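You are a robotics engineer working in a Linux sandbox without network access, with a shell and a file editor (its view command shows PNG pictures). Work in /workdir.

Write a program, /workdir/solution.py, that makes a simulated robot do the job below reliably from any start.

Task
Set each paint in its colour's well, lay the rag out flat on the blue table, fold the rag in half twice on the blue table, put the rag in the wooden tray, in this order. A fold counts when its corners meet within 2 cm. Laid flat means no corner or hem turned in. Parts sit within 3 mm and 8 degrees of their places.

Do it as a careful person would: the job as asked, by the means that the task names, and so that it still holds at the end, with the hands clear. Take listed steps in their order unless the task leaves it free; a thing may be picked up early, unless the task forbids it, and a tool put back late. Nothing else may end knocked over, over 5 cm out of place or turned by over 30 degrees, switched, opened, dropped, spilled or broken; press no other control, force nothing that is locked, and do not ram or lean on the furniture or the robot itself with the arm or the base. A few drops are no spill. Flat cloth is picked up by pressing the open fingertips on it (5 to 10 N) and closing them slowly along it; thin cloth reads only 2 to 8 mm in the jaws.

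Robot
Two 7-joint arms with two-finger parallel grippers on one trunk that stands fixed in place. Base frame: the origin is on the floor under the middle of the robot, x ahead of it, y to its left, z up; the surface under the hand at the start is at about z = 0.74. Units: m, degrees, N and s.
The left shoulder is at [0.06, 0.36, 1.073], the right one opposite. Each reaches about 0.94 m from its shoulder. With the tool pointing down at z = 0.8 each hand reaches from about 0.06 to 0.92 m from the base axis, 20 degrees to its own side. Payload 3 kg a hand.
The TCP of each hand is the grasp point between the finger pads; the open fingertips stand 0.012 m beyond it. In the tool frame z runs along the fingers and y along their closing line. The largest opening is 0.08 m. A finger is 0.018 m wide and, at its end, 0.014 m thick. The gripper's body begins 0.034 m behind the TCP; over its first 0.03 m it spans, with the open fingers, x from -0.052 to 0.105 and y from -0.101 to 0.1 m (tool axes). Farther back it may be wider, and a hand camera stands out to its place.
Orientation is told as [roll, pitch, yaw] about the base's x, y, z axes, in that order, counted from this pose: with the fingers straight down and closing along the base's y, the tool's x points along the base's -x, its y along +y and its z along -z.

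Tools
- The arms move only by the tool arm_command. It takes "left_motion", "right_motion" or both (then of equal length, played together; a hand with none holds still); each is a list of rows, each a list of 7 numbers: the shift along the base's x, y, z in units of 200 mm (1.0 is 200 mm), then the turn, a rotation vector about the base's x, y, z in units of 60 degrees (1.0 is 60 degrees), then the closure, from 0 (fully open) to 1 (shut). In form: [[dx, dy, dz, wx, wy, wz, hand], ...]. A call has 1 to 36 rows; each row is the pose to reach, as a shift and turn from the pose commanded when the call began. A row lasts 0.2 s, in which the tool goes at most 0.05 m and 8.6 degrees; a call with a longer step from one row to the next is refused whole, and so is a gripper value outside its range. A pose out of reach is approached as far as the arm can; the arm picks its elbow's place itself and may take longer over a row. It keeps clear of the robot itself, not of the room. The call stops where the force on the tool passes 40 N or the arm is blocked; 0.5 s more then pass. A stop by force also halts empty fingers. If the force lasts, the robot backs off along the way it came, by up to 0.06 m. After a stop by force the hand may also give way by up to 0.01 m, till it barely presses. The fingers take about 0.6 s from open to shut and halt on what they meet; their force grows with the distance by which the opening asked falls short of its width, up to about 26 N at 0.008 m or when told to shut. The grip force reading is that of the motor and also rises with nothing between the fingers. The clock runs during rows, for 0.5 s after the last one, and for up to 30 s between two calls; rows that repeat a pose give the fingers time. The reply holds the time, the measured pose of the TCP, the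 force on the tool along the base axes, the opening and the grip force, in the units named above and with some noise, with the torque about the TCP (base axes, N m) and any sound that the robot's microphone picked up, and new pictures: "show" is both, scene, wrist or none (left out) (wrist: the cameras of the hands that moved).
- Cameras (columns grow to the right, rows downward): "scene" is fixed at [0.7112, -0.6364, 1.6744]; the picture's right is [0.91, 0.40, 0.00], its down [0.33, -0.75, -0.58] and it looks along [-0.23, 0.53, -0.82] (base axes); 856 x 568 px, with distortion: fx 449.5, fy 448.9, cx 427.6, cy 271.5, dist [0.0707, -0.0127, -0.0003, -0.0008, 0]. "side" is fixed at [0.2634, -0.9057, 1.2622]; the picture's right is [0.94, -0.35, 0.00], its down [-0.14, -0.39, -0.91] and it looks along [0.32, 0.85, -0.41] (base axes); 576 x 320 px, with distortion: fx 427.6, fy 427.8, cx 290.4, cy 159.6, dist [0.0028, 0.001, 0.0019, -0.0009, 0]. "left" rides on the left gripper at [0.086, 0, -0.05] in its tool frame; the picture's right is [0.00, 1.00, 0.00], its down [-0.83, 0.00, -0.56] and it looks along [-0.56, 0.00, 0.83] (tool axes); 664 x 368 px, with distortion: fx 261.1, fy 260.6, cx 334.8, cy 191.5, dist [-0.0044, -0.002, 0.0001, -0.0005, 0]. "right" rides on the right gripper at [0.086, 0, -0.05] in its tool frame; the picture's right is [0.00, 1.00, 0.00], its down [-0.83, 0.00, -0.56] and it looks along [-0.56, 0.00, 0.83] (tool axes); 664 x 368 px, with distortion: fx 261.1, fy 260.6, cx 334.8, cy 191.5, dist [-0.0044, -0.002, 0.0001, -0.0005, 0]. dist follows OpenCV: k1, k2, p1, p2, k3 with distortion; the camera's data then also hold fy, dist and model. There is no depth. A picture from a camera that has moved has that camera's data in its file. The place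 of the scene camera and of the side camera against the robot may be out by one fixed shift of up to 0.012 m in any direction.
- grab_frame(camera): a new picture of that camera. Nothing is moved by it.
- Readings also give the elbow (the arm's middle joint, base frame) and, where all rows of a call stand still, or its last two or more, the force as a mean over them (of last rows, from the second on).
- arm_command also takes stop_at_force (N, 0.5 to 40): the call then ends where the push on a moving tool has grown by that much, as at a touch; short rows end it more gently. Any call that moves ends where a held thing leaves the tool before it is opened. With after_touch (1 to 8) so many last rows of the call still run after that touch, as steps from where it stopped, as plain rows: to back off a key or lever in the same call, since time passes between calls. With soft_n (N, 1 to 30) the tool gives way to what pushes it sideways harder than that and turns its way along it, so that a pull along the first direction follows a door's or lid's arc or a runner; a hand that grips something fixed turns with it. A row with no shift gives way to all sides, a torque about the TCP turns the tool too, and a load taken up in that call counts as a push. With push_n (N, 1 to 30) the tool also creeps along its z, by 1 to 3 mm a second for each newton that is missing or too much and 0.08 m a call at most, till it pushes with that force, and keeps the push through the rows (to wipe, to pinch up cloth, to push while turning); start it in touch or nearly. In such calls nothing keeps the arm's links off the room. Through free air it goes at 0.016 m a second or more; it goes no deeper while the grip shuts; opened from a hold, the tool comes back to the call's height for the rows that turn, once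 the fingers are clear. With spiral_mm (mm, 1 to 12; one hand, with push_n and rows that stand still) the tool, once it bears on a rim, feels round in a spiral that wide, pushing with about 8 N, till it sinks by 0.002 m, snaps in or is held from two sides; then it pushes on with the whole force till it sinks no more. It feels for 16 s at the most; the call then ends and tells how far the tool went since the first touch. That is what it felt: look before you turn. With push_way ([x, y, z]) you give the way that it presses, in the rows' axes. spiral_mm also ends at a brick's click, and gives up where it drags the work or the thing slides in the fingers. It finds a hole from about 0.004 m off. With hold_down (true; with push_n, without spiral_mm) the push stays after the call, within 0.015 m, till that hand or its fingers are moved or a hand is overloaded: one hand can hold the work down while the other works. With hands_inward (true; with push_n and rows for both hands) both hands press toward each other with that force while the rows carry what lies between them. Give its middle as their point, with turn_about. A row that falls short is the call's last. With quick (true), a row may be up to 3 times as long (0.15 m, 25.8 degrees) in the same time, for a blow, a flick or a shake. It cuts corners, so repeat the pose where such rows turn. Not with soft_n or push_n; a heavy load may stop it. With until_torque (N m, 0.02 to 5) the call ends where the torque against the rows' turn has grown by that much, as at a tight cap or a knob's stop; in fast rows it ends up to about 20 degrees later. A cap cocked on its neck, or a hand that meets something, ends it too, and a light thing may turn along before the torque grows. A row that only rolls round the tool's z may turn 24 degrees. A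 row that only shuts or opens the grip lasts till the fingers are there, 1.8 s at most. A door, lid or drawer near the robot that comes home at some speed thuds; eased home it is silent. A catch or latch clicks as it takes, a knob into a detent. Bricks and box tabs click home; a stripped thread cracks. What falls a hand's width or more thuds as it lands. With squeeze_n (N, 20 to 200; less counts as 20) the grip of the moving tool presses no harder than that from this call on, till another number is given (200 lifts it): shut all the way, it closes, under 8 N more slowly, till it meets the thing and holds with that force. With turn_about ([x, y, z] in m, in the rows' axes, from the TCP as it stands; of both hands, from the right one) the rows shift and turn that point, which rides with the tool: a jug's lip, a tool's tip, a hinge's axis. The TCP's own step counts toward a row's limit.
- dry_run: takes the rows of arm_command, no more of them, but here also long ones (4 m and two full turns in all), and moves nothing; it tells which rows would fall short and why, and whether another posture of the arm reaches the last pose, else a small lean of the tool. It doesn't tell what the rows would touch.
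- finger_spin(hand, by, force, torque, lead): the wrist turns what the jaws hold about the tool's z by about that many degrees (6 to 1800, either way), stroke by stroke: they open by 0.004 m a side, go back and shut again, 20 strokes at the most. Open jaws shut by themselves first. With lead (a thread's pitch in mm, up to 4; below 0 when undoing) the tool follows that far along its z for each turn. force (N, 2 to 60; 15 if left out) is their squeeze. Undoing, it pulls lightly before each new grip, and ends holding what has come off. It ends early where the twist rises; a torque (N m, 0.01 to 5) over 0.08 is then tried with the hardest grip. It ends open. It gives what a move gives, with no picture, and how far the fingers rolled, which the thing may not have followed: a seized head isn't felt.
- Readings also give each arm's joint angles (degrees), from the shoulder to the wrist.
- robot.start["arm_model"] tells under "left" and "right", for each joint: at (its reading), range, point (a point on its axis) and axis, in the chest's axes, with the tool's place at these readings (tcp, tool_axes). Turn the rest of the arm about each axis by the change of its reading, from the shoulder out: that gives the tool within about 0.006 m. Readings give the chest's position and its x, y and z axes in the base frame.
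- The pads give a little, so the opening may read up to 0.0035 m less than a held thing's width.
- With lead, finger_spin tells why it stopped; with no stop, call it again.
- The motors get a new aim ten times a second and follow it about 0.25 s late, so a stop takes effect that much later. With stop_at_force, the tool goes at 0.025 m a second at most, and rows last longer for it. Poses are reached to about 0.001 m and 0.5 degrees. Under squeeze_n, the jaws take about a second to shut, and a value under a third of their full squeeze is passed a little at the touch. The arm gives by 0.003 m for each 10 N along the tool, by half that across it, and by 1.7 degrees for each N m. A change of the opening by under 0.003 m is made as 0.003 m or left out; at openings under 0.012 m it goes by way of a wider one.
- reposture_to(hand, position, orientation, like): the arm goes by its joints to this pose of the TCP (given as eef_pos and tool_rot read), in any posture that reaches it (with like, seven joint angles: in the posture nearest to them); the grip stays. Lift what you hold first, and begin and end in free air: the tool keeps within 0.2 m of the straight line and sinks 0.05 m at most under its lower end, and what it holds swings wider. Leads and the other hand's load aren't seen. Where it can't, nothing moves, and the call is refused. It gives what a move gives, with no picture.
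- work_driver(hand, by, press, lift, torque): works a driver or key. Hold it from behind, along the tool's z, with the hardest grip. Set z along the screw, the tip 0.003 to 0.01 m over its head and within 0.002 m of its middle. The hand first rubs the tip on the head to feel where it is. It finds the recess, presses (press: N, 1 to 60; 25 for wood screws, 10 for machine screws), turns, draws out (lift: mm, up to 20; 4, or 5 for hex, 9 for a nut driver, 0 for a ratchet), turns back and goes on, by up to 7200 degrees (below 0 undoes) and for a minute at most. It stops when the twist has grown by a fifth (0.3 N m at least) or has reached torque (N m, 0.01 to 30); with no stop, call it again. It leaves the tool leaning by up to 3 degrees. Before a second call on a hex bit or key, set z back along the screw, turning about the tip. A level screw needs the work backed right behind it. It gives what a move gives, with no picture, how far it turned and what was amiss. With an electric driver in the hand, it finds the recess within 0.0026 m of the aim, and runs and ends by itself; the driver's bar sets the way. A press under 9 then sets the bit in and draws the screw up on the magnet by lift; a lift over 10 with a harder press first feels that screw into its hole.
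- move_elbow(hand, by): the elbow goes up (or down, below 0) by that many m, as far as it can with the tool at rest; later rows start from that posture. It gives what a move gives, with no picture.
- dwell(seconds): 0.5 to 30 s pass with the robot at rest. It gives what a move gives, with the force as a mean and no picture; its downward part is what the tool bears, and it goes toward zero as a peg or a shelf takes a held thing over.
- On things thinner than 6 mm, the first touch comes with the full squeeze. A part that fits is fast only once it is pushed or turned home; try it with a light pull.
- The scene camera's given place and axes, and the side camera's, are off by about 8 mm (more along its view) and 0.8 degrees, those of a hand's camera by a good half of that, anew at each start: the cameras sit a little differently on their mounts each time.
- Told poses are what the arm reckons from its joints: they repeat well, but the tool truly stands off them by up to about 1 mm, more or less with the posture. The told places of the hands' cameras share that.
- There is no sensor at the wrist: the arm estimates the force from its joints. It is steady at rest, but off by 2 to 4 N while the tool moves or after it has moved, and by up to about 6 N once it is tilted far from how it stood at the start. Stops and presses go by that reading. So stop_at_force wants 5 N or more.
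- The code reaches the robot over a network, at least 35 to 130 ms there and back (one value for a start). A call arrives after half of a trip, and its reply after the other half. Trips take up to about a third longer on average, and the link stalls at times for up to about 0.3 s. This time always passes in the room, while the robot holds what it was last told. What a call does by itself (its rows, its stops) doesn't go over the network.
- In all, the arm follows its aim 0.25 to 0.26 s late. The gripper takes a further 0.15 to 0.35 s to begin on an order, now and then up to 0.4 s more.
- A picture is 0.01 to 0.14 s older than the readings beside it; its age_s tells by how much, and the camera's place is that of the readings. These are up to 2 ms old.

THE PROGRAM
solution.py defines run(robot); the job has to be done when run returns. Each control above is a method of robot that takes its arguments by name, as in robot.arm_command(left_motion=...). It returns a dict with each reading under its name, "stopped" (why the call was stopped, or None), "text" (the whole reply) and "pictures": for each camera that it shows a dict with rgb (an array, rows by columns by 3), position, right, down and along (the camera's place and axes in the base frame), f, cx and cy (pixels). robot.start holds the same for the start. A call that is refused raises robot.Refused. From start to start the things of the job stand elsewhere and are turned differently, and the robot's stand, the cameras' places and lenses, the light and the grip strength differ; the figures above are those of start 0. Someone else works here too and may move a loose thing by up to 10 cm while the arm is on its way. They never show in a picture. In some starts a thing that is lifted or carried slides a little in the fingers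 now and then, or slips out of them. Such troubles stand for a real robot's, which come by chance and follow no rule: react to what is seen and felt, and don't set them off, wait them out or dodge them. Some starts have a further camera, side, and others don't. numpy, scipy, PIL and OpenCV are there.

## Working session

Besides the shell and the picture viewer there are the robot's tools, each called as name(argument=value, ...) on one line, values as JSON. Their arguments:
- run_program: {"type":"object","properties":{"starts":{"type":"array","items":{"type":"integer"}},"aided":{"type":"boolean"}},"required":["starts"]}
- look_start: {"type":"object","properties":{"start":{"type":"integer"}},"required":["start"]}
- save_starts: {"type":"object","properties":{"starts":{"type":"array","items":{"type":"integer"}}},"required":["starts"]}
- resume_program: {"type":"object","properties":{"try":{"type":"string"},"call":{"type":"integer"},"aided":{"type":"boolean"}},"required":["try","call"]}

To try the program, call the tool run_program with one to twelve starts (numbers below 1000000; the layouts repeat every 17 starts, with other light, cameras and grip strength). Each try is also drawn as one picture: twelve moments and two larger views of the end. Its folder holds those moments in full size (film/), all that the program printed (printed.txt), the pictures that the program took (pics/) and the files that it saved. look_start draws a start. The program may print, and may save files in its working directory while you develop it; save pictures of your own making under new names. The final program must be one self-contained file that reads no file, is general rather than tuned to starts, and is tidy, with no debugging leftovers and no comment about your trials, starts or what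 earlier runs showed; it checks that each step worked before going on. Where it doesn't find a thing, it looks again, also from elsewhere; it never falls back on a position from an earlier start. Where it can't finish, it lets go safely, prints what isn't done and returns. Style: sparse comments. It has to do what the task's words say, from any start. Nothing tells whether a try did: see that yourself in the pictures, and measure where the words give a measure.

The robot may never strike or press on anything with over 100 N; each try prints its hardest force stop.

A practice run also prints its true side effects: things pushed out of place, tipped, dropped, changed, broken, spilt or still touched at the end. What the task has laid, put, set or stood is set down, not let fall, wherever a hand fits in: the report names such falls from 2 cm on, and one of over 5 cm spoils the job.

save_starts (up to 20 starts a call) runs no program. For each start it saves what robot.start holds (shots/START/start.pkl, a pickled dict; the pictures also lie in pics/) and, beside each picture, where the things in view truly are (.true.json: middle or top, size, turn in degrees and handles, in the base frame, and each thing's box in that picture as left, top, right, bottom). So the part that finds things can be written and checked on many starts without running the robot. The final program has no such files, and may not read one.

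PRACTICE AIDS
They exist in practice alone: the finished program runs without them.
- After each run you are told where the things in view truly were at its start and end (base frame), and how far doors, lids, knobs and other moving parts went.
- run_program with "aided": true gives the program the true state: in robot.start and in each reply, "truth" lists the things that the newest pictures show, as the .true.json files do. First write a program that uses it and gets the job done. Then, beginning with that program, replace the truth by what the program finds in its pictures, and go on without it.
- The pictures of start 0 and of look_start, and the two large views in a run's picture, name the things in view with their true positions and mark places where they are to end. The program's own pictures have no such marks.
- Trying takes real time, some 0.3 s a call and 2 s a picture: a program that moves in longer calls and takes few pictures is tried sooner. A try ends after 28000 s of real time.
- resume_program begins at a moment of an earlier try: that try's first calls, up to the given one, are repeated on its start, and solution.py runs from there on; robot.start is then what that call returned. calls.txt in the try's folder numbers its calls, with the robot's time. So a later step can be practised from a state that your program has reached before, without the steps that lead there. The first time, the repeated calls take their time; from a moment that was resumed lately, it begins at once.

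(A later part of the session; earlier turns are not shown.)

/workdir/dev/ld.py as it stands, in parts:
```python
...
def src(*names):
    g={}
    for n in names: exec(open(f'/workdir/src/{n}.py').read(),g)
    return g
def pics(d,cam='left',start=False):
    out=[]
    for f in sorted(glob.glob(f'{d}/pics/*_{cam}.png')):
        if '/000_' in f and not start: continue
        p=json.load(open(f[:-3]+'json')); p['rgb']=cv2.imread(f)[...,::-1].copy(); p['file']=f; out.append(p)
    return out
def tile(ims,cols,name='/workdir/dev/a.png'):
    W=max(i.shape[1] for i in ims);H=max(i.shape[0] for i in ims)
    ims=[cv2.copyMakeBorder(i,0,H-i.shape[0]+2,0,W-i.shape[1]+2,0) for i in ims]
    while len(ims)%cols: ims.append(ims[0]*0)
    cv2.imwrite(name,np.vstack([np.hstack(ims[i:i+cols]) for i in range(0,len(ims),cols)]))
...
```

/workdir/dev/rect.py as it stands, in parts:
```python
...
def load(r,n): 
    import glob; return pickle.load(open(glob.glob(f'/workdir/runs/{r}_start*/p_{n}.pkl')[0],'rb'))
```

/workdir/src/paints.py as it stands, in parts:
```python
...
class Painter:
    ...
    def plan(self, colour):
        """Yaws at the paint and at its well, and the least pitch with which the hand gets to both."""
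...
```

```bash
cd /workdir && cat dev/x.py dev/q1.py dev/spy.py dev/ld.py dev/lay.py
```

```text
START = int(_os.getcwd().split('start')[-1])
class X:
    def __init__(s, robot):
        s.r = Spy(robot); s.rig = Rig(s.r); s.r.grab_frame(camera='scene')
        t = s.r.thing('blue table')[0]['top']; s.x0 = t[0] - 0.34; s.cy = t[1]
    def cs(s, name=None, o=np.zeros(2), a=0):
        s.r.grab_frame(camera='scene'); t = s.r.thing('rag')[0]; c = np.array(t['own_corners']); s.out = np.array(t['corners'])[:, :2]
        if name:
            d = c[:, :2] - o; D = lambda i, j: int(1000 * np.linalg.norm(c[i] - c[j]))
            log('UV', name, 'u', np.round(d @ way(a) * 1000).astype(int), 'v', np.round(d @ way(a + 90) * 1000).astype(int), 'z', np.round(c[:, 2] * 1000 - 740).astype(int),
                'p', D(0, 1), D(3, 2), 'max', max(D(i, j) for i in range(4) for j in range(4)), 'open', t['lies_open'], 'top', round(t['top_z'] * 1000 - 740), 'gap', s.rig.gap('left'), s.rig.gap('right'))
        return c[:, :2]
    def pics(s): s.rig.view('left'); s.rig.view('right')
    def away(s, h='right'):
        s.rig.travel(h, np.array([0.45, -0.42 if h == 'right' else 0.42, 1.0]), facing(60 if h == 'right' else -60))
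    def top(s, spot, h=0.33, yaw=-20):
        s.away(); return s.rig.look('left', spot, h, yaw)
    def park(s):
        rig = s.rig; t = s.r.thing('cloth tray')[0]; c = np.array(t['top'][:2]); out = -90 + wrap(t['yaw'] + 90, 90); s.home = (c, out)
        s.slide(c, out, np.array([max(s.x0 + 0.2, 0.5), s.cy - 0.69 + 0.13]), -90)
    def slide(s, c, out, c2, out2):
        rig = s.rig; p = c + 0.116 * way(out)
        rig.travel('right', at(p, 0.80), facing(out + 90), 0.04)
        rig.move(right=(at(p, 0.766), facing(out + 90), None), stop_at_force=8)
        rig.grip(['right'], 0, rest=2, squeeze_n=60)
        rig.move(right=(at(c2 + 0.116 * way(out2), 0.767), facing(out2 + 90), None), step=0.025, rest=1)
        rig.grip(['right'], 0.035, rest=1); rig.shift(['right'], [0, 0, 0.08])
    def form(s, c, a, w, P, t=0, g=None, **k):
        u, v = way(a), way(a + 90); T = lambda r: Rotation.from_rotvec(at(v, 0) * r, degrees=True).as_matrix()
        return s.rig.move(**{h: [(at(c + u * p[0] + k_ * v * w / 2, p[1]), T(p[2] if len(p) > 2 else 0) @ facing(a - k_ * 90, t), g) for p in P] for h, k_ in (('left', 1), ('right', -1))}, **k)
    def down(s, L, R, op, t=0, push=7, aL=None, aR=None):
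        rig = s.rig; a = bearing(L - R) - 90; v = way(a + 90)
        aL = a if aL is None else aL; aR = a if aR is None else aR
        pts = {'left': (L, facing(aL - 90, t), 1), 'right': (R, facing(aR + 90, t), -1)}
        for h in HANDS:
            if rig.place(h)[2] < 0.84: rig.move(**{h: (at(rig.place(h), 0.86), None, None)})
        rig.move(**{h: [(at(p + k * 0.07 * v, 0.88), ax, op)] for h, (p, ax, k) in pts.items()})
        for h in HANDS: rig.raise_elbow(h)
        rig.move(**{h: [(at(p, 0.81), ax, op), (at(p, 0.772), ax, op)] for h, (p, ax, k) in pts.items()}, rest=1)
        for h, (p, ax, k) in pts.items(): rig.move(**{h: (at(p, 0.745), ax, None)}, stop_at_force=6)
        rig.shift(HANDS, [1e-5, 0, 0], rest=1, push_n=push)
        return (L + R) / 2, a, np.linalg.norm(L - R)
    def corner_pinch(s, cl, cr, body, aL=None, aR=None, ins=0.018, side=0.012):
        rig = s.rig; v = unit(cl - cr); a = bearing(v) - 90
        aL = a if aL is None else aL; aR = a if aR is None else aR
        m, a, w = s.down(cl + body * ins * way(aL) - side * way(aL + 90), cr + body * ins * way(aR) + side * way(aR + 90), 0.044, aL=aL, aR=aR)
        s.pics()
        rig.shift(HANDS, [1e-5, 0, 0], 0.013, count=6, push_n=7)
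        rig.grip(HANDS, 0, rest=2, push_n=7, squeeze_n=40)
        s.pics()
        return m, a, w
    def hang(s, m, a, w, c, th, w2, z=1.09, t=0, body=1):
        P = []
        for f, zz, du in ((0.0, 0.80, 0.01), (0.1, 0.92, 0.06), (0.5, 1.03, 0.06), (1, z, 0)):
            aa = a + f * (th - a); ww = w + f * (w2 - w); cc = m + f * (c - m) + body * du * way(aa)
            P.append((cc, aa, ww, zz))
        s.rig.move(**{h: [(at(cc + k * way(aa + 90) * ww / 2, zz), facing(aa - k * 90, t), None) for cc, aa, ww, zz in P] for h, k in (('left', 1), ('right', -1))}, step=0.03, rest=3)
    def release(s, op=0.044, up=0.07):
        s.rig.grip(HANDS, op, count=2, rest=1); s.rig.shift(HANDS, [0, 0, up], step=0.02)
    def flatten(s, e, th, name, w2=0.278):
        c = s.cs(); m, a, w = s.corner_pinch(c[1], c[2], 1)
        s.hang(m, a, w, e + 0.36 * way(th), th, w2); s.cs(name + 'hang', e, th)
        s.form(e, th, w2, [(0.35, 1.07), (0.26, 0.96), (0.12, 0.83), (0.05, 0.78), (0.018, 0.758)], step=0.025, rest=1)
        s.release(); s.cs(name, e, th)
    def zfold(s, e, th, w2=0.278, out=0.17, off=0.018):
        c = s.cs(); m, a, w = s.corner_pinch(c[1], c[2], 1)
        s.hang(m, a, w, e - 0.04 * way(th), th, w2); s.cs('Zhang', e, th)
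        s.form(e, th, w2, [(-0.04, 1.075), (0.04, 1.02), (0.13, 0.955), (out, 0.91)], step=0.02, rest=1)
        c = s.cs('Zhalf', e, th); s.pics()
        e2 = (c[0] + c[3]) / 2; th2 = bearing(c[0] - c[3]) - 90
        s.form(e2, th2, w2, [(0.13, 0.885), (0.085, 0.84), (0.05, 0.795), (off + 0.01, 0.772)], step=0.02, rest=1)
        c = s.cs('Znear', e, th); s.pics()
        e2 = (c[0] + c[3]) / 2; th2 = bearing(c[0] - c[3]) - 90
        s.form(e2, th2, w2, [(off, 0.761)], step=0.02, rest=1); s.cs('Zdown', e, th)
        s.release(); s.cs('F1', e2, th2)
    def midfold(s, L, R, c0, th, op, stop, n, sgn=1, t=-12, lift=0.004, top=0.94, P=None, pull=0.0, roll=0, end=0.766):
        rig = s.rig; m, a, w = s.down(L, R, op, t, 8); s.cs(n + 'down', m, a)
        rig.shift(HANDS, [1e-5, 0, 0], stop, count=max(2, int((op - stop) / 0.005)), push_n=8); s.cs(n + 'gath', m, a)
        rig.shift(HANDS, [0, 0, lift + 0.005]); s.pics()
        rig.grip(HANDS, 0.013, count=4); rig.grip(HANDS, 0, rest=2, squeeze_n=40); s.cs(n + 'shut', m, a); s.pics()
        w += pull
        s.form(m, a, w, [(0, 0.83), (0, top)], t, step=0.02, rest=1)
        s.form(c0, th, w, [(-0.13 * sgn, top)], t, step=0.025, rest=4); s.cs(n + 'hang', c0, th); s.pics()
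        P = P or [(-0.125, 0.905, 0), (-0.05, 0.88, 0.5), (0.0, 0.85, 1), (0.045, 0.81, 1), (0.08, end, 1)]
        s.form(c0, th, w, [(sgn * u, z, -sgn * r * roll) for u, z, r in P], t, step=0.02, rest=1); s.cs(n + 'laid', c0, th); s.pics()
        s.release(0.035); return s.cs(n, c0, th)

def run(robot):
    x = X(robot); rig = x.rig; k = (START // 17) % 12
    rig.move(right=(np.array([0.4, -0.42, 1.0]), facing(60), None)); Painter(rig).calibrate()
    rig.look('left', np.array([x.x0 + 0.25, x.cy - 0.15]), 0.42, -20); x.away('left')
    x.park()
    th = 70; e = np.array([max(x.x0 + 0.18, 0.5), x.cy - 0.31])
    x.flatten(e, th, 'flat1'); x.top(e + 0.16 * way(th))
    if k % 2: x.flatten(e, th, 'flat2'); x.top(e + 0.16 * way(th))
    if k < 8: x.zfold(e + 0.08 * way(th), th)
    else:
        c = x.cs(); A, B = (c[0] + c[1]) / 2, (c[2] + c[3]) / 2; v = unit(A - B)
        x.midfold(A - 0.011 * v, B + 0.011 * v, e + 0.16 * way(th), th, 0.06, 0.024, 'F1', t=0)
    x.top(e + 0.16 * way(th))
    c = x.cs(); S = c.mean(0); u = unit(c[2] + c[3] - c[0] - c[1]); a = bearing(u); v = way(a + 90)
    W = np.sort((x.out - S) @ v)[2:].mean(); log('W', W)
    op, stop = [(0.06, 0.034), (0.06, 0.026), (0.08, 0.036)][k % 3]
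    du = -0.01
    x.midfold(S + (W - 0.016) * v + du * u, S + 0.014 * v + du * u, e + 0.16 * way(th), 0, op, stop, 'F2')
    x.top(e + 0.16 * way(th), 0.25)


import os as _os, time as _time, json as _json
_LOG = open('log.txt', 'w')
def log(*a): print(*a, file=_LOG, flush=True)
np.set_printoptions(precision=4, suppress=True, linewidth=200)
_T0 = _time.time(); LIMIT = 1800
class Spy:
    def __init__(s, r):
        s.r = r; s.start = r.start; s.Refused = r.Refused; s.n = 0; s.truth = r.start.get('truth'); s.last = r.start
    def __getattr__(s, name):
        f = getattr(s.r, name)
        def call(**k):
            t0 = _time.time()
            if t0 - _T0 > LIMIT: raise SystemError('time')
            r = f(**k); s.n += 1
            if r.get('truth'): s.truth = r['truth']
            if name == 'grab_frame':
                log(f"#{s.n} pic {k['camera']}")
                if r.get('truth'): _json.dump(r['truth'], open(f'truth_{s.n}.json', 'w'))
                return r
            s.last = r
            hs = [h for h in ('left', 'right') if h + '_motion' in k or k.get('hand') == h]
            o = ' '.join(f'{a}={v}' for a, v in k.items() if not a.endswith('_motion'))
            log(f"#{s.n} t={r.get('time')} ({_time.time()-t0:.0f}s) {name if name!='arm_command' else len(k[hs[0]+'_motion'])} {o}")
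            for h in hs: log(f"    {h[0]} {r[h+'_eef_pos']} {r[h+'_tool_rot']} F={r[h+'_contact_force']} gap={r[h+'_finger_gap']} gf={r[h+'_grasp_force']} q={[round(x) for x in r[h+'_joint angles']]}")
            if r.get('stopped'): log('    STOP', r['stopped'])
            for l in r['text'].split('\n'):
                if l and not l.startswith(('left_', 'right_', 'time', 'chest', 'stopped in', 'stops so far')) and 'joints allow' not in l: log('    TEXT', l)
            return r
        return call
    def thing(s, name): return [t for t in s.truth if t['name'] == name]
def variant(tag):
    for i in range(100):
        try: _os.mkdir(f'/tmp/var_{tag}_{i}'); return i
        except FileExistsError: pass
import glob,json,cv2,numpy as np,sys,os
sys.path.insert(0,'/workdir/dev')
def src(*names):
    g={}
    for n in names: exec(open(f'/workdir/src/{n}.py').read(),g)
    return g
def pics(d,cam='left',start=False):
    out=[]
    for f in sorted(glob.glob(f'{d}/pics/*_{cam}.png')):
        if '/000_' in f and not start: continue
        p=json.load(open(f[:-3]+'json')); p['rgb']=cv2.imread(f)[...,::-1].copy(); p['file']=f; out.append(p)
    return out
def tile(ims,cols,name='/workdir/dev/a.png'):
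    W=max(i.shape[1] for i in ims);H=max(i.shape[0] for i in ims)
    ims=[cv2.copyMakeBorder(i,0,H-i.shape[0]+2,0,W-i.shape[1]+2,0) for i in ims]
    while len(ims)%cols: ims.append(ims[0]*0)
    cv2.imwrite(name,np.vstack([np.hstack(ims[i:i+cols]) for i in range(0,len(ims),cols)]))
def runs(n): return sorted(glob.glob(f'/workdir/runs/{n:03d}_start*'),key=lambda d:int(d.split('start')[1]))
def sno(d): return int(d.split('start')[1])
import json,pickle,numpy as np,cv2
def truth(s):
    T={}
    import glob
    for f in glob.glob(f'/workdir/shots/{s}/pics/000_*.true.json'):
        for t in json.load(open(f))['things']:
            t.pop('box',None); T[json.dumps(t)]=t
    return list(T.values())
def rect(c,size,yaw):
    a=np.radians(yaw);R=np.array([[np.cos(a),-np.sin(a)],[np.sin(a),np.cos(a)]])
    return np.array([[-1,-1],[1,-1],[1,1],[-1,1]])*np.array(size[:2])/2@R.T+c[:2]
if __name__=='__main__':
    ims=[]
    K=300
    def px(p): p=np.atleast_2d(p); return np.round(np.c_[(0.95-p[:,1])*K,(1.22-p[:,0])*K]).astype(np.int32)
    for s in range(17):
        im=np.full((int(1.02*K),int(1.6*K),3),255,np.uint8)
        occ=np.ones((1400,1700),np.uint8)
        def P(p): return np.round((p+[0,0.7])*1000).astype(np.int32)[:,::-1]
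        T=sorted(truth(s),key=lambda t:t['name']!='blue table')
        for t in T:
            if t['name']=='blue table':
                r=rect(t['top'],t['size'],t['yaw']);cv2.fillPoly(im,[px(r)],(240,210,190));cv2.fillPoly(occ,[P(r)],0)
            elif t['name']=='rag': cv2.polylines(im,[px(np.array(t['own_corners']))],True,(0,0,255))
            elif 'centre' in t:
                r=rect(t['centre'],t['size'],t['yaw']);cv2.fillPoly(im,[px(r)],(90,90,90));cv2.fillPoly(occ,[P(r)],1)
        for y in(.36,-.36):
            cv2.circle(im,tuple(px([.06,y])[0].tolist()),int(.79*K),(0,140,0));cv2.circle(im,tuple(px([.06,y])[0].tolist()),int(.87*K),(0,200,200))
        D=cv2.distanceTransform(1-occ,cv2.DIST_L2,5)
        best=[]
        g=np.linspace(-.15,.15,16);G=np.array([(a,b) for a in g for b in g])
        C=np.array([(x,y) for x in np.arange(.35,.95,.01) for y in np.arange(-.45,.5,.01)])
        for yaw in range(-45,45,5):
            a=np.radians(yaw);R=np.array([[np.cos(a),-np.sin(a)],[np.sin(a),np.cos(a)]])
            Q=C[:,None]+G@R.T
            I=np.round((Q+[0,.7])*1000).astype(int)
            cl=D[I[...,0],I[...,1]].min(1)
            K4=Q[:,[0,15,240,255]]
            reach=np.minimum(np.linalg.norm(K4-[.06,.36],axis=2),np.linalg.norm(K4-[.06,-.36],axis=2)).max(1)
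            for i in np.where(cl>4)[0]: best.append((reach[i],cl[i],*C[i],yaw))
        best.sort()
        for sel,col in((lambda b:b[3]>-.1,(255,0,0)),(lambda b:b[3]<=-.1,(255,0,255))):
            B=[b for b in best if sel(b)]
            if B: cv2.polylines(im,[px(rect(np.array(B[0][2:4]),(.3,.3),B[0][4]))],True,col);print(s,np.round(B[0],3))
        cv2.putText(im,str(s),(5,20),0,.7,(0,0,0),2)
        ims.append(im)
    ims+= [ims[0]*0]*3
    cv2.imwrite('/workdir/dev/a.png',np.vstack([np.hstack(ims[i:i+4]) for i in range(0,20,4)]))
```

```bash
cd /workdir && cat src/patch.py src/paints.py
```

```text
COLOURS = {'red': (357, 14, 0.42), 'yellow': (47, 13, 0.45), 'green': (130, 38, 0.25),
           'blue': (231, 14, 0.45), 'purple': (274, 25, 0.33)}
PAN_TOP = 0.7585
PATCH = {'pan': (PAN_TOP, 0.0405, 0.0245), 'swatch': (0.7445, 0.0275, 0.0145)}


def rectangle(points, cell):
    """Middle, bearing, length, width and fullness of a region given by its grid points."""
    spread, axes = np.linalg.eigh(np.cov(points.T))
    width, length = np.sqrt(12 * np.maximum(spread, 1e-12))
    return points.mean(0), bearing(axes[:, 1]), length, width, len(points) * cell ** 2 / (length * width)


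def measure_patch(view, share, pixel, z):
    cell = 0.0003
    grid = make_grid(view.ground(pixel, z), 0.036, cell)
    plan, inside = view.plan(grid, z, share)
    labels = cv2.connectedComponents(((plan > 0.5) & inside).astype(np.uint8))[1]
    region = labels == labels[len(labels) // 2, len(labels) // 2]
    if not labels[region][0] or region.sum() < 200:
        return None
    return rectangle(grid[region], cell)


def find_patches(view, slack=0.0):
    """The paints and the palette's swatches that are wholly in view: {(kind, colour): (middle, bearing, ...)}."""
    rgb = view.rgb.astype(np.float32)
    chroma = rgb - rgb.mean(-1, keepdims=True)
    hue, saturation, value = hue_saturation(cv2.GaussianBlur(rgb, (0, 0), 0.8))
    found, misfit = {}, {}
    for colour, (middle, reach, least) in COLOURS.items():
        mask = (np.abs(wrap(hue - middle)) < reach) & (saturation > least) & (value > 0.12)
        count, labels, stats, centres = cv2.connectedComponentsWithStats(mask.astype(np.uint8))
        for i in range(1, count):
            x, y, w, h, area = stats[i]
            if area < 25 or min(x, y, rgb.shape[1] - x - w, rgb.shape[0] - y - h) < 2 or area < 0.35 * w * h:
                continue
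            tint = np.median(chroma[labels == i], 0)
            share = chroma @ (tint / (tint @ tint))
            share /= np.maximum(cv2.dilate(cv2.medianBlur(share, 3), np.ones((7, 7), np.uint8)), 0.4)
            share *= cv2.dilate((labels == i).astype(np.uint8), np.ones((5, 5), np.uint8))
            for kind, (z, length, width) in PATCH.items():
                shape = measure_patch(view, share, centres[i], z)
                if shape is None:
                    continue
                off = max(abs(shape[2] - length) - slack * length, abs(shape[3] - width) - slack * width)
                if off < 0.002 and shape[4] > 0.95 and off < misfit.get((kind, colour), 1):
                    found[kind, colour], misfit[kind, colour] = shape, off
    return found


def calibrate(views):
    """The error of a hand camera's mount that makes its views agree on the patches, and what is left."""
    sights = [{k: v.pixel(at(f[0], PATCH[k[0]][0])) for k, f in find_patches(v, 0.15).items()} for v in views]
    keys = [k for k in itertools.product(PATCH, COLOURS) if sum(k in s for s in sights) > 1]

    def misses(error):
        righted = [View(v.picture, error) for v in views]
        out = []
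        for k in keys:
            places = np.array([v.ground(s[k], PATCH[k[0]][0]) for v, s in zip(righted, sights) if k in s])
            out += list((places - places.mean(0)).ravel() / 0.0003)
        return np.r_[out, error / np.repeat([0.008, 0.012], 3)]
    fit = least_squares(misses, np.zeros(6), x_scale=0.005, loss='soft_l1')
    return fit.x, 0.0003 * np.percentile(np.abs(fit.fun), 90) if len(fit.fun) > 30 else np.inf


WELL_OFFSET = 0.0386
PAN_LENGTH = 0.044
PAN_GRIP_Z = 0.7642
PAN_CARRY_Z = 0.787
SEARCH_SPOTS = np.array([[0.57, 0.45], [0.70, 0.60], [0.45, 0.35], [0.70, 0.20], [0.45, 0.70], [0.57, 0.0]])


def easy_yaw(hand, spot, angle):
    """Of the two yaws along a line, the one that leaves the wrist more room."""
    return free_yaw(hand, spot) + wrap(angle - free_yaw(hand, spot), 180)


class Palette:
    """The row of swatches; the wells lie to the left of its bearing."""

    def __init__(self, view, patches):
        spots = np.array([patches['swatch', c][0] for c in COLOURS])
        self.middle, self.angle = rectangle(spots, 1)[:2]
        white = [view.plan(make_grid(self.middle + side * 0.04 * way(self.angle + 90), (0.1, 0.024), 0.002, self.angle),
                           TABLE_Z)[0].min(-1).mean() for side in (1, -1)]
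        self.angle += 180 * (white[1] > white[0])
        self.along = dict(zip(COLOURS, (spots - self.middle) @ way(self.angle)))

    def swatch(self, colour):
        return self.middle + self.along[colour] * way(self.angle)

    def well(self, colour):
        return self.swatch(colour) + WELL_OFFSET * way(self.angle + 90)

    def update(self, patches):
        """Keeps a known place unless most swatches are in view or it has clearly moved."""
        seen = [c for c in COLOURS if ('swatch', c) in patches]
        if not seen:
            return False
        spots = np.array([patches['swatch', c][0] for c in seen])
        if len(seen) < 4 and min(np.linalg.norm(s - self.swatch(c)) for s, c in zip(spots, seen)) < 0.003:
            return True
        along = np.array([self.along[c] for c in seen])
        if len(seen) > 1:
            self.angle = bearing((along - along.mean()) @ spots)
        else:
            self.angle += wrap(patches['swatch', seen[0]][1] - self.angle, 180)
        self.middle = spots.mean(0) - along.mean() * way(self.angle)
        return True


class Painter:
    """Sets the paints in their wells with the left hand."""

    def __init__(self, rig):
        self.rig = rig
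        self.palette = None
        self.pans = {}

    def note(self, view):
        patches = find_patches(view, 0.05)
        self.pans.update({c: patches['pan', c] for c in COLOURS if ('pan', c) in patches})
        if self.palette:
            self.palette.update(patches)
        return patches

    def calibrate(self):
        rig = self.rig
        for spot in SEARCH_SPOTS:
            view = rig.look('left', spot, 0.45, 0, 8)
            patches = find_patches(view, 0.15)
            if len(patches) < 2:
                continue
            middle = np.mean([p[0] for p in patches.values()], 0)
            views = [view, rig.look('left', middle, 0.28, 60)]
            patches.update(find_patches(views[-1], 0.15))
            groups = [[p[0] for k, p in patches.items() if k[0] == kind] for kind in PATCH]
            if not all(groups):
                continue
            pans, swatches = (np.mean(g, 0) for g in groups)
            views += [rig.look('left', *where) for where in (
                (swatches, 0.17, 0), (pans, 0.13, 0, 34), ((pans + swatches) / 2, 0.26, -90))]
            error, left = calibrate(views)
            log('calib', error, left)
            if left > 0.0012:
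                continue
            rig.camera_error['left'] = error
            for view in (View(v.picture, error) for v in views[1:]):
                patches = self.note(view)
                if all(('swatch', c) in patches for c in COLOURS):
                    self.palette = Palette(view, patches)
            if self.palette:
                return
        raise Trouble("the paints and the palette weren't found")

    def search(self, key, spot):
        """Looks for a patch, first round where it was last seen."""
        views = [(spot, 0.28, 0, 10), (self.palette.middle, 0.28, -90), (spot, 0.3, -70)]
        for where in views + [(s, 0.4, 0) for s in SEARCH_SPOTS]:
            if key in self.note(self.rig.look('left', *where)):
                return
        raise Trouble(f"the {key[1]} {key[0]} wasn't found")

    def find_well(self, colour):
        for _ in range(4):
            spot = self.palette.middle
            patches = self.note(self.rig.look('left', spot, 0.18, easy_yaw('left', spot, self.palette.angle + 90)))
            if sum(kind == 'swatch' for kind, _ in patches) < 3:
                self.search(('swatch', colour), spot)
            elif np.linalg.norm(self.palette.middle - spot) < 0.02:
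                return

    def plan(self, colour):
        """Yaws at the paint and at its well, and the least pitch with which the hand gets to both."""
        (spot, angle), well = self.pans[colour][:2], self.palette.well(colour)
        options = []
        for take, put in itertools.product((angle + 90, angle - 90), (self.palette.angle, self.palette.angle + 180)):
            ends = ((spot, take), (well, put))
            margin = min(yaw_margin('left', p, yaw) for p, yaw in ends)
            for pitch in range(-14, 30, 2):
                if all(stretch('left', at(p, PAN_GRIP_Z - 0.004), facing(yaw, pitch)) < FULL_STRETCH for p, yaw in ends):
                    options.append((20 * abs(pitch) + 0.2 * abs(wrap(take - put)) - min(margin, 90) + 900 * (margin < 8),
                                    take, put, pitch))
        if not options:
            raise Trouble(f'the {colour} paint or its well is out of reach')
        return min(options)[1:]

    def take(self, colour):
        """Returns the yaw and pitch for the well once the paint is in the hand."""
        rig, key = self.rig, ('pan', colour)
        for _ in range(5):
            aim = self.pans[colour][0]
            if key not in self.note(rig.look('left', aim, 0.17, self.plan(colour)[0], opening=0.062)):
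                self.search(key, aim)
                continue
            spot, (take, put, pitch) = self.pans[colour][0], self.plan(colour)
            if np.linalg.norm(spot - aim) > 0.03:
                continue
            rig.travel('left', at(spot, 0.79), facing(take, pitch), over=0.79)
            again = find_patches(rig.view('left'), 0.15).get(key)
            log('pan', colour, self.pans[colour], again, take, put, pitch)
            if again and np.linalg.norm(again[0] - spot) < 0.005:
                break
        else:
            return None
        if rig.move(left=(at(spot, PAN_GRIP_Z + abs(pitch) * 0.00015), facing(take, pitch), None), stop_at_force=8):
            rig.grip(['left'], 0.047)
            rig.grip(['left'], 0.03, rest=2, squeeze_n=26)
            if abs(rig.gap('left') - PAN_LENGTH) < 0.004:
                return put, pitch
        self.let_go()
        return None

    def let_go(self):
        self.rig.grip(['left'], 0.056, rest=1)
        self.rig.move(left=(at(self.rig.place('left'), 0.8), None, None))

    def put(self, colour, yaw, pitch):
        """Carries the paint low, so that it has no way to fall, and presses it home."""
        rig, palette = self.rig, self.palette
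        source, source_axes = rig.place('left'), rig.axes('left')
        rig.move(left=(at(source, PAN_CARRY_Z), None, None), step=0.015)
        for _ in range(4):
            aim = palette.well(colour)
            yaw += wrap(palette.angle - yaw, 180)
            axes = facing(yaw, pitch)
            if rig.gap('left') > 0.036:
                rig.move(left=(at(aim, PAN_CARRY_Z), axes, None), step=0.03, rest=1)
            if rig.gap('left') < 0.036:
                self.pans[colour] = ((source[:2] + rig.place('left')[:2]) / 2, yaw + 90)
                return self.let_go()
            patches = find_patches(rig.view('left'))
            swatches = [np.linalg.norm(p[0] - palette.swatch(c)) for (kind, c), p in patches.items() if kind == 'swatch']
            log('over', np.round(swatches, 4))
            if swatches and min(swatches) < 0.003:
                break
            if not palette.update(patches):
                rig.move(left=(at(source, PAN_CARRY_Z), source_axes, None), step=0.03)
                rig.move(left=(source, None, None), stop_at_force=6)
                return self.let_go()
        rig.move(left=(at(aim, source[2] - 0.001), axes, None), stop_at_force=6)
        log('touch', rig.place('left')[2] - source[2], rig.place('left')[:2] - aim)
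        for feel in ({}, {'spiral_mm': 2}):
            if rig.place('left')[2] > source[2] + 0.0025 and rig.gap('left') > 0.036:
                rig.grip(['left'], None, rest=4, push_n=9, push_way=[0, 0, -1], **feel)
            log('seat', rig.place('left')[2] - source[2], rig.place('left')[:2] - aim)
        self.let_go()

    def unset(self):
        """The colours that don't sit down in their wells, as views from several sides tell."""
        palette, sights, seated = self.palette, {c: [] for c in COLOURS}, {}
        self.find_well('red')
        middle = palette.middle + 0.025 * way(palette.angle + 90)
        for side, forward, turn in ((0.075, 0, 90), (-0.075, 0, 90), (0, 30, 90), (0, 25, 0), (0, -15, 90)):
            yaw = easy_yaw('left', middle, palette.angle + turn)
            view = self.rig.look('left', middle + side * way(yaw + 90), 0.19, yaw, forward)
            for (kind, c), (spot, angle, *_) in self.note(view).items():
                if kind == 'pan' and c not in seated:
                    sights[c].append(np.r_[spot, (view.origin[:2] - spot) / (view.origin[2] - PAN_TOP)])
                    spots, slopes = np.hsplit(np.array(sights[c]) - np.mean(sights[c], 0), 2)
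                    if (slopes ** 2).sum() > 0.12:
                        rise = -(spots * slopes).sum() / (slopes ** 2).sum()
                        off = np.mean(sights[c], 0) @ np.r_[np.eye(2), rise * np.eye(2)] - palette.well(c)
                        log('check', c, np.round(off * 1000, 1), round(rise * 1000, 1), round(wrap(angle - palette.angle - 90, 180), 1))
                        seated[c] = (np.linalg.norm(off) < 0.0025 and rise < 0.002
                                     and abs(wrap(angle - palette.angle - 90, 180)) < 5)
            if len(seated) == len(COLOURS):
                break
        return [c for c in COLOURS if not seated.get(c)]

    def set_all(self):
        self.calibrate()
        todo = list(COLOURS)
        for _ in range(4):
            for colour in todo:
                self.find_well(colour)
                if colour not in self.pans:
                    self.search(('pan', colour), self.palette.middle)
                hold = self.take(colour)
                if hold:
                    self.put(colour, *hold)
            todo = self.unset()
            if not todo:
                return
        raise Trouble('not in their wells: ' + ', '.join(todo))
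```

View /workdir/start0/pics/000_scene.png

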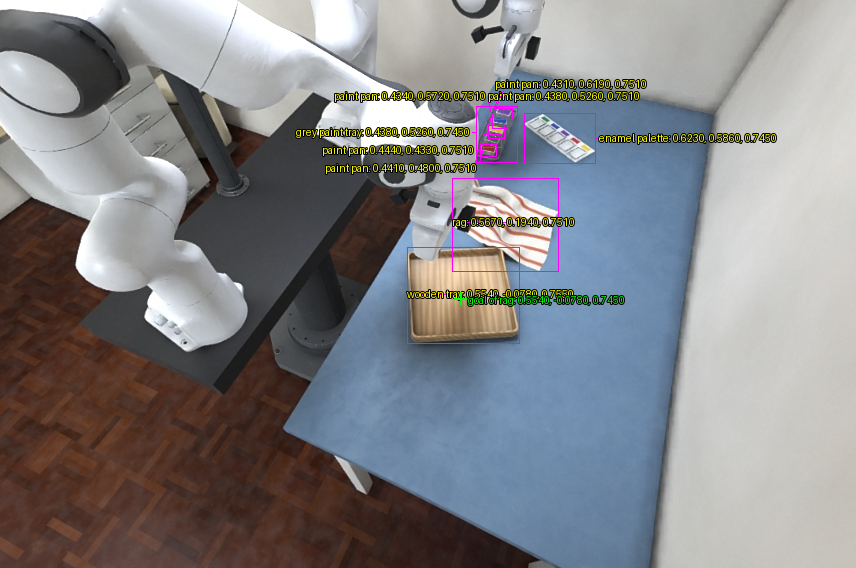

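```bash
cd /workdir && python dev/lay.py > /dev/null; ls runs | tr '\n' ' '; ls runs/035_start10/ runs/035_start10/pics
```

```text
002_start10 003_start10 004_start10 005_start10 006_start10 007_start10 008_start10 009_start10 010_start10 011_start10 012_start10 013_start10 014_start10 015_start10 016_start10 017_start10 018_start10 019_start10 020_start10 021_start10 022_start10 023_start10 024_start10 025_start10 026_start10 027_start10 028_start10 029_start10 030_start10 031_start0 031_start1 031_start2 031_start3 031_start4 031_start5 032_start0 032_start1 032_start11 032_start12 032_start13 032_start15 032_start2 032_start3 032_start4 032_start6 032_start7 032_start9 033_start0 033_start1 033_start11 033_start12 033_start2 033_start3 033_start4 033_start5 033_start6 033_start7 033_start8 033_start9 034_start0 034_start10 034_start13 034_start14 034_start15 034_start16 034_start2 034_start3 034_start6 034_start8 035_start10 035_start146 035_start163 035_start180 035_start27 035_start44 035_start61 035_start78 035_start95 runs/035_start10/:
log.txt
pics
printed.txt
solution.py
truth_1.json
truth_10.json
truth_12.json
truth_14.json
truth_22.json
truth_30.json
truth_31.json
truth_34.json
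truth_35.json
truth_4.json
truth_6.json
truth_8.json

runs/035_start10/pics:
000_left.json
000_left.png
000_right.json
000_right.png
000_scene.json
000_scene.png
000_side.json
000_side.png
001_scene.json
001_scene.png
004_left.json
004_left.png
007_left.json
007_left.png
009_left.json
009_left.png
012_left.json
012_left.png
014_left.json
014_left.png
017_left.json
017_left.png
027_scene.json
027_scene.png
037_left.json
037_left.png
038_right.json
038_right.png
042_left.json
042_left.png
043_right.json
043_right.png
```

View /workdir/dev/a.png

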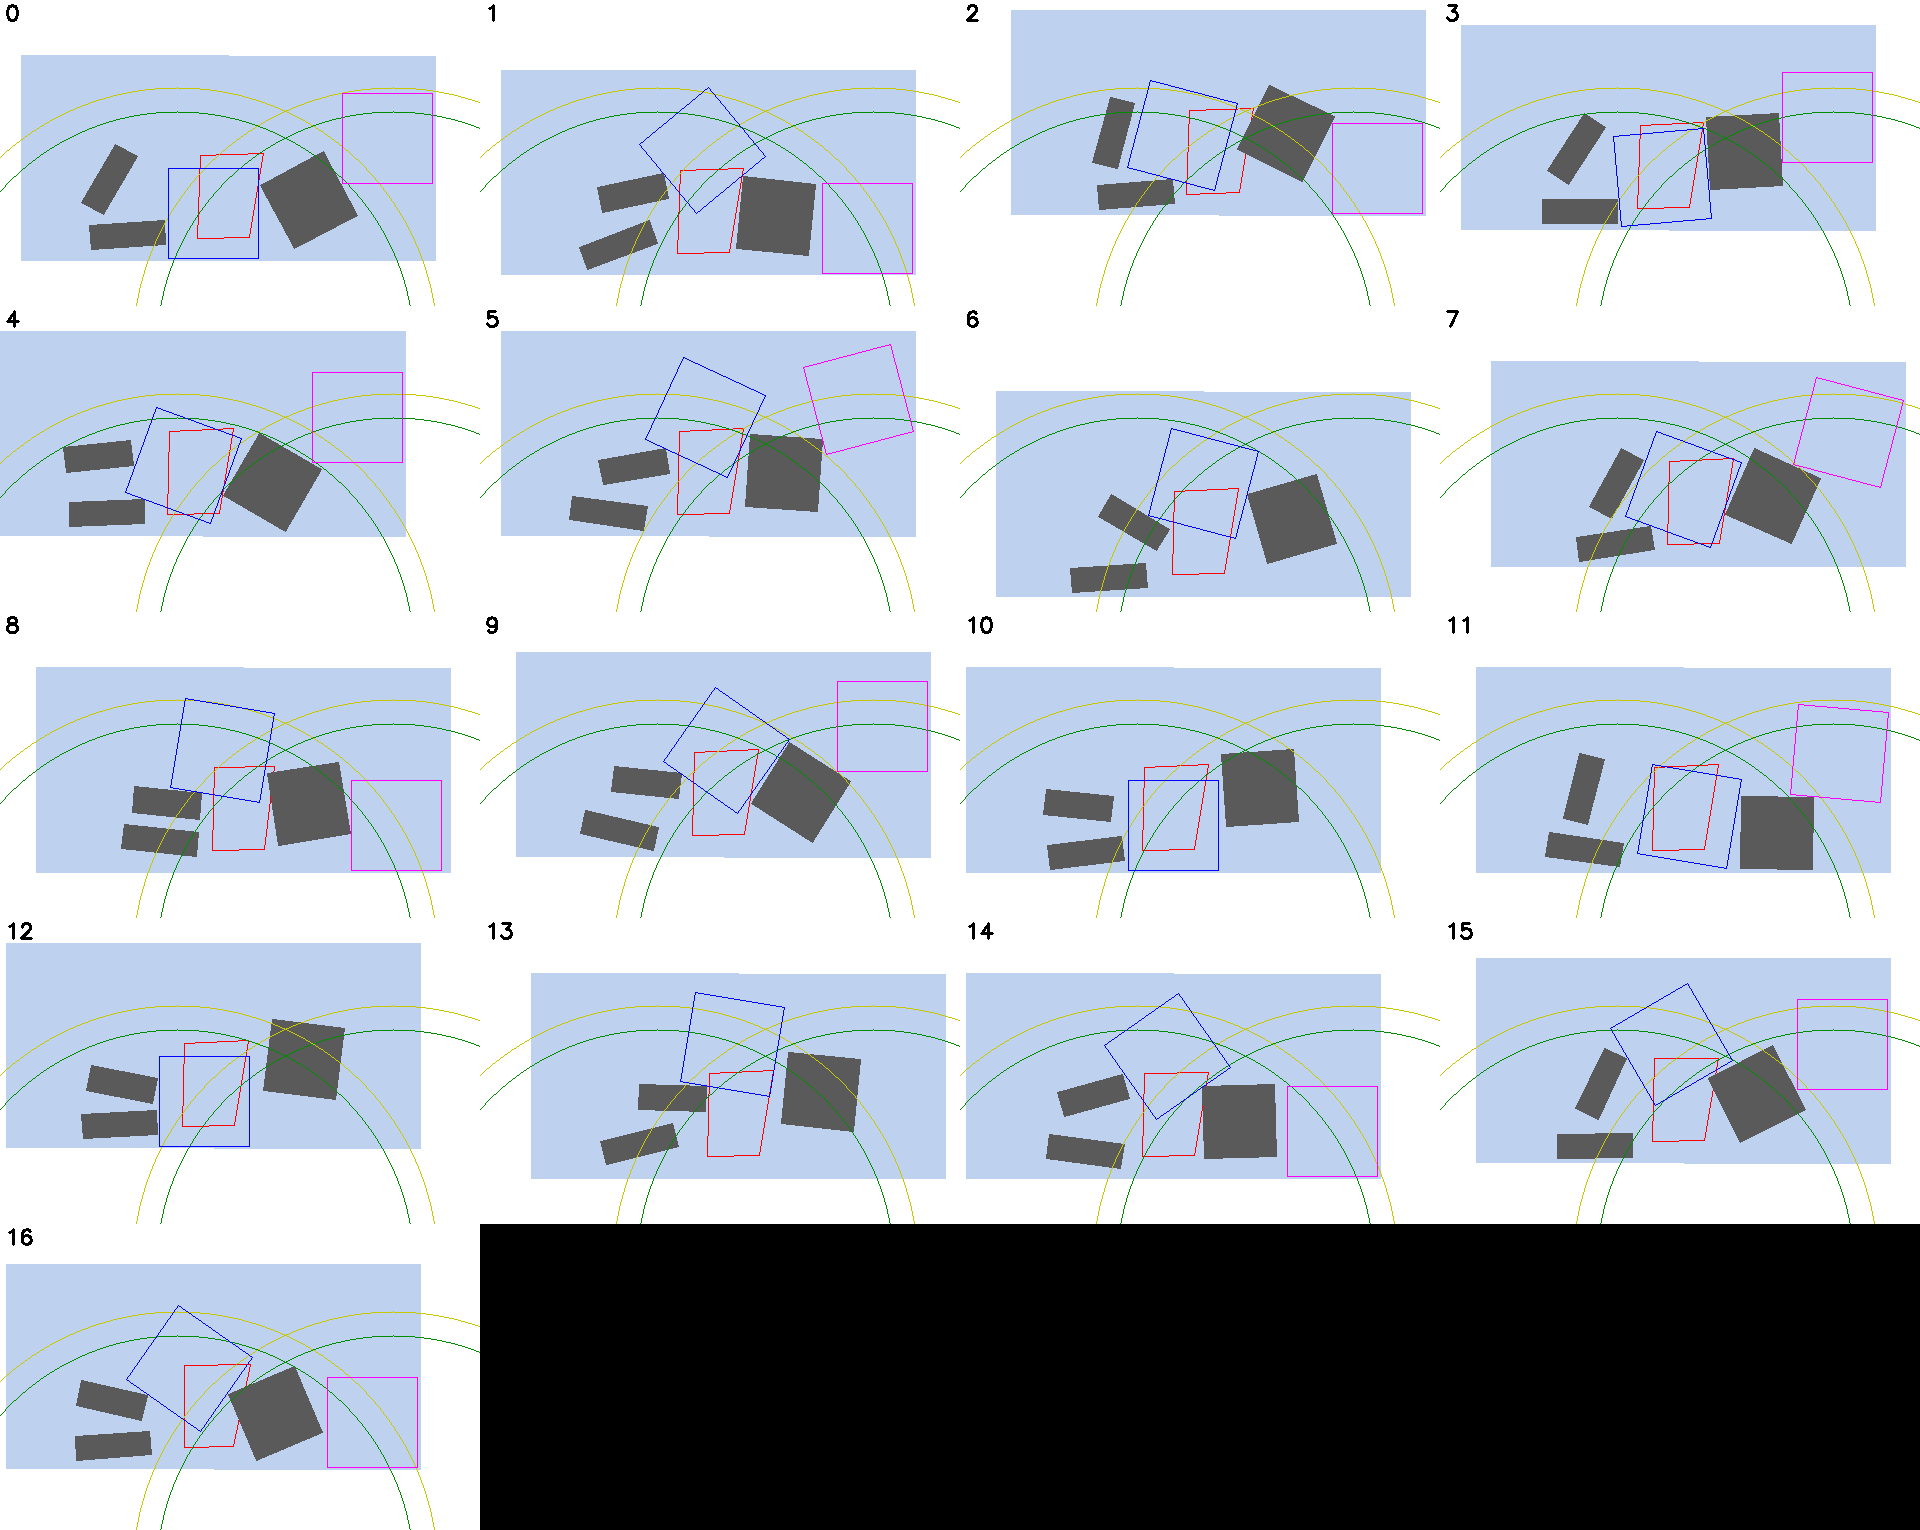

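```bash
cd /workdir && cat > dev/t7.py <<'E'
from ld import *
g=src('core','see')
d='/workdir/runs/035_start10'
P=pics(d); T=json.load(open(d+'/truth_22.json'))
rag=[t for t in T if t['name']=='rag'][0]; print(rag)
ims=[]
for p in P[5:6]:
    v=g['View'](p); grid=g['make_grid'](np.array(rag['own_corners'])[:,:2].mean(0),(0.19,0.17),0.0005)
    im=v.plan(grid,0.745)[0][::-1,::-1,::-1].copy(); ims.append(im)
ims.append(cv2.resize(cv2.imread(d+'/pics/027_scene.png')[120:300,380:600],None,fx=4,fy=4,interpolation=cv2.INTER_CUBIC))
tile(ims,2)
E
cd dev && python t7.py; cat ../runs/035_start10/log.txt | grep -v "^    TEXT" | tail -32 | cut -c1-200
```

```text
{'name': 'rag', 'centre': [0.567, 0.244, 0.75], 'corners': [[0.429, 0.17, 0.744], [0.714, 0.123, 0.741], [0.704, 0.335, 0.741], [0.431, 0.358, 0.742]], 'top_z': 0.783, 'own_corners': [[0.426, 0.344, 0.741], [0.429, 0.17, 0.744], [0.714, 0.123, 0.741], [0.704, 0.335, 0.741]], 'lies_open': 0.59}
#21 t=35.2 (1s) 2 
    r [0.5552, -0.4358, 0.8472] [-0.1, -0.2, 0.1] F=[1.2, 0.7, -0.2] gap=0.0349 gf=0.1 q=[-1, 15, -7, 137, 4, 27, -12]
#22 pic scene
#23 t=40.9 (4s) 22 
    l [0.3743, 0.1978, 0.8796] [0.1, 0.1, -9.2] F=[-0.5, 0.4, 0.5] gap=0.0429 gf=0.0 q=[6, -11, 23, 164, 10, 26, 11]
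    r [0.7747, 0.1312, 0.8801] [-17.5, 17.7, 167.8] F=[0.0, 0.2, 0.7] gap=0.0438 gf=0.2 q=[21, 68, 27, 51, -34, 42, -123]
#24 t=41.8 (1s) move_elbow hand=left by=0.2
    l [0.3743, 0.1978, 0.8796] [0.1, 0.1, -9.2] F=[-0.4, 0.5, 0.5] gap=0.0429 gf=0.1 q=[6, -11, 23, 164, 10, 26, 11]
#25 t=42.8 (1s) move_elbow hand=right by=0.2
    r [0.7745, 0.1314, 0.88] [-17.6, 17.6, 167.8] F=[0.7, 0.0, 0.5] gap=0.0438 gf=0.1 q=[25, 66, 18, 51, -23, 40, -127]
#26 t=44.4 (2s) 5 
    l [0.4441, 0.1858, 0.7724] [0.1, 0.0, -9.3] F=[0.3, -0.6, -0.7] gap=0.0429 gf=0.1 q=[8, 21, 12, 149, -22, 11, 32]
    r [0.7051, 0.1421, 0.772] [-7.7, 7.1, 170.3] F=[1.5, -0.5, 0.0] gap=0.0438 gf=0.1 q=[28, 73, 18, 51, -22, 48, -125]
#27 t=46.0 (4s) 1 stop_at_force=6
    l [0.4449, 0.1861, 0.7569] [0.2, -0.1, -9.2] F=[0.0, -0.3, 2.9] gap=0.0432 gf=0.3 q=[10, 23, 9, 148, -24, 10, 33]
    STOP stopped in row 1 (left hand): the force on the tool changed by as much as was asked; the commanded pose now lies on the row's line, as far along as the tool got
#28 t=47.5 (5s) 1 stop_at_force=6
    r [0.7049, 0.1432, 0.7589] [-8.3, 7.9, 170.2] F=[0.8, 0.1, 0.9] gap=0.0438 gf=0.1 q=[29, 74, 18, 51, -22, 46, -125]
    STOP stopped in row 1 (right hand): the force on the tool changed by as much as was asked; the commanded pose now lies on the row's line, as far along as the tool got
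#29 t=48.5 (3s) 2 push_n=7
    l [0.445, 0.1861, 0.7564] [0.3, -0.1, -9.2] F=[0.0, 0.7, 6.6] gap=0.0432 gf=0.4 q=[10, 24, 9, 148, -24, 9, 33]
    r [0.7054, 0.143, 0.7585] [-8.3, 7.9, 170.2] F=[-0.4, -0.5, 5.0] gap=0.0442 gf=0.4 q=[29, 74, 18, 50, -22, 46, -125]
#30 pic left
#31 pic right
#32 t=51.0 (9s) 6 push_n=7
    l [0.4456, 0.1864, 0.7565] [0.5, -0.2, -9.2] F=[-1.8, 2.3, 8.7] gap=0.0128 gf=1.0 q=[11, 24, 8, 148, -24, 9, 34]
    r [0.7063, 0.1428, 0.7563] [-8.2, 7.9, 169.9] F=[0.4, -2.6, 6.7] gap=0.0131 gf=0.7 q=[29, 75, 18, 50, -22, 47, -124]
#33 t=52.7 (6s) 3 push_n=7 squeeze_n=40
    l [0.4457, 0.1859, 0.7568] [0.2, 0.0, -9.2] F=[0.4, 2.2, 5.8] gap=0.0 gf=15.7 q=[10, 24, 9, 148, -24, 10, 33]
    r [0.7065, 0.1431, 0.7555] [-8.5, 8.1, 169.9] F=[-0.4, -1.8, 6.9] gap=0.0 gf=15.3 q=[29, 75, 18, 50, -22, 46, -124]
#34 pic left
#35 pic right
```

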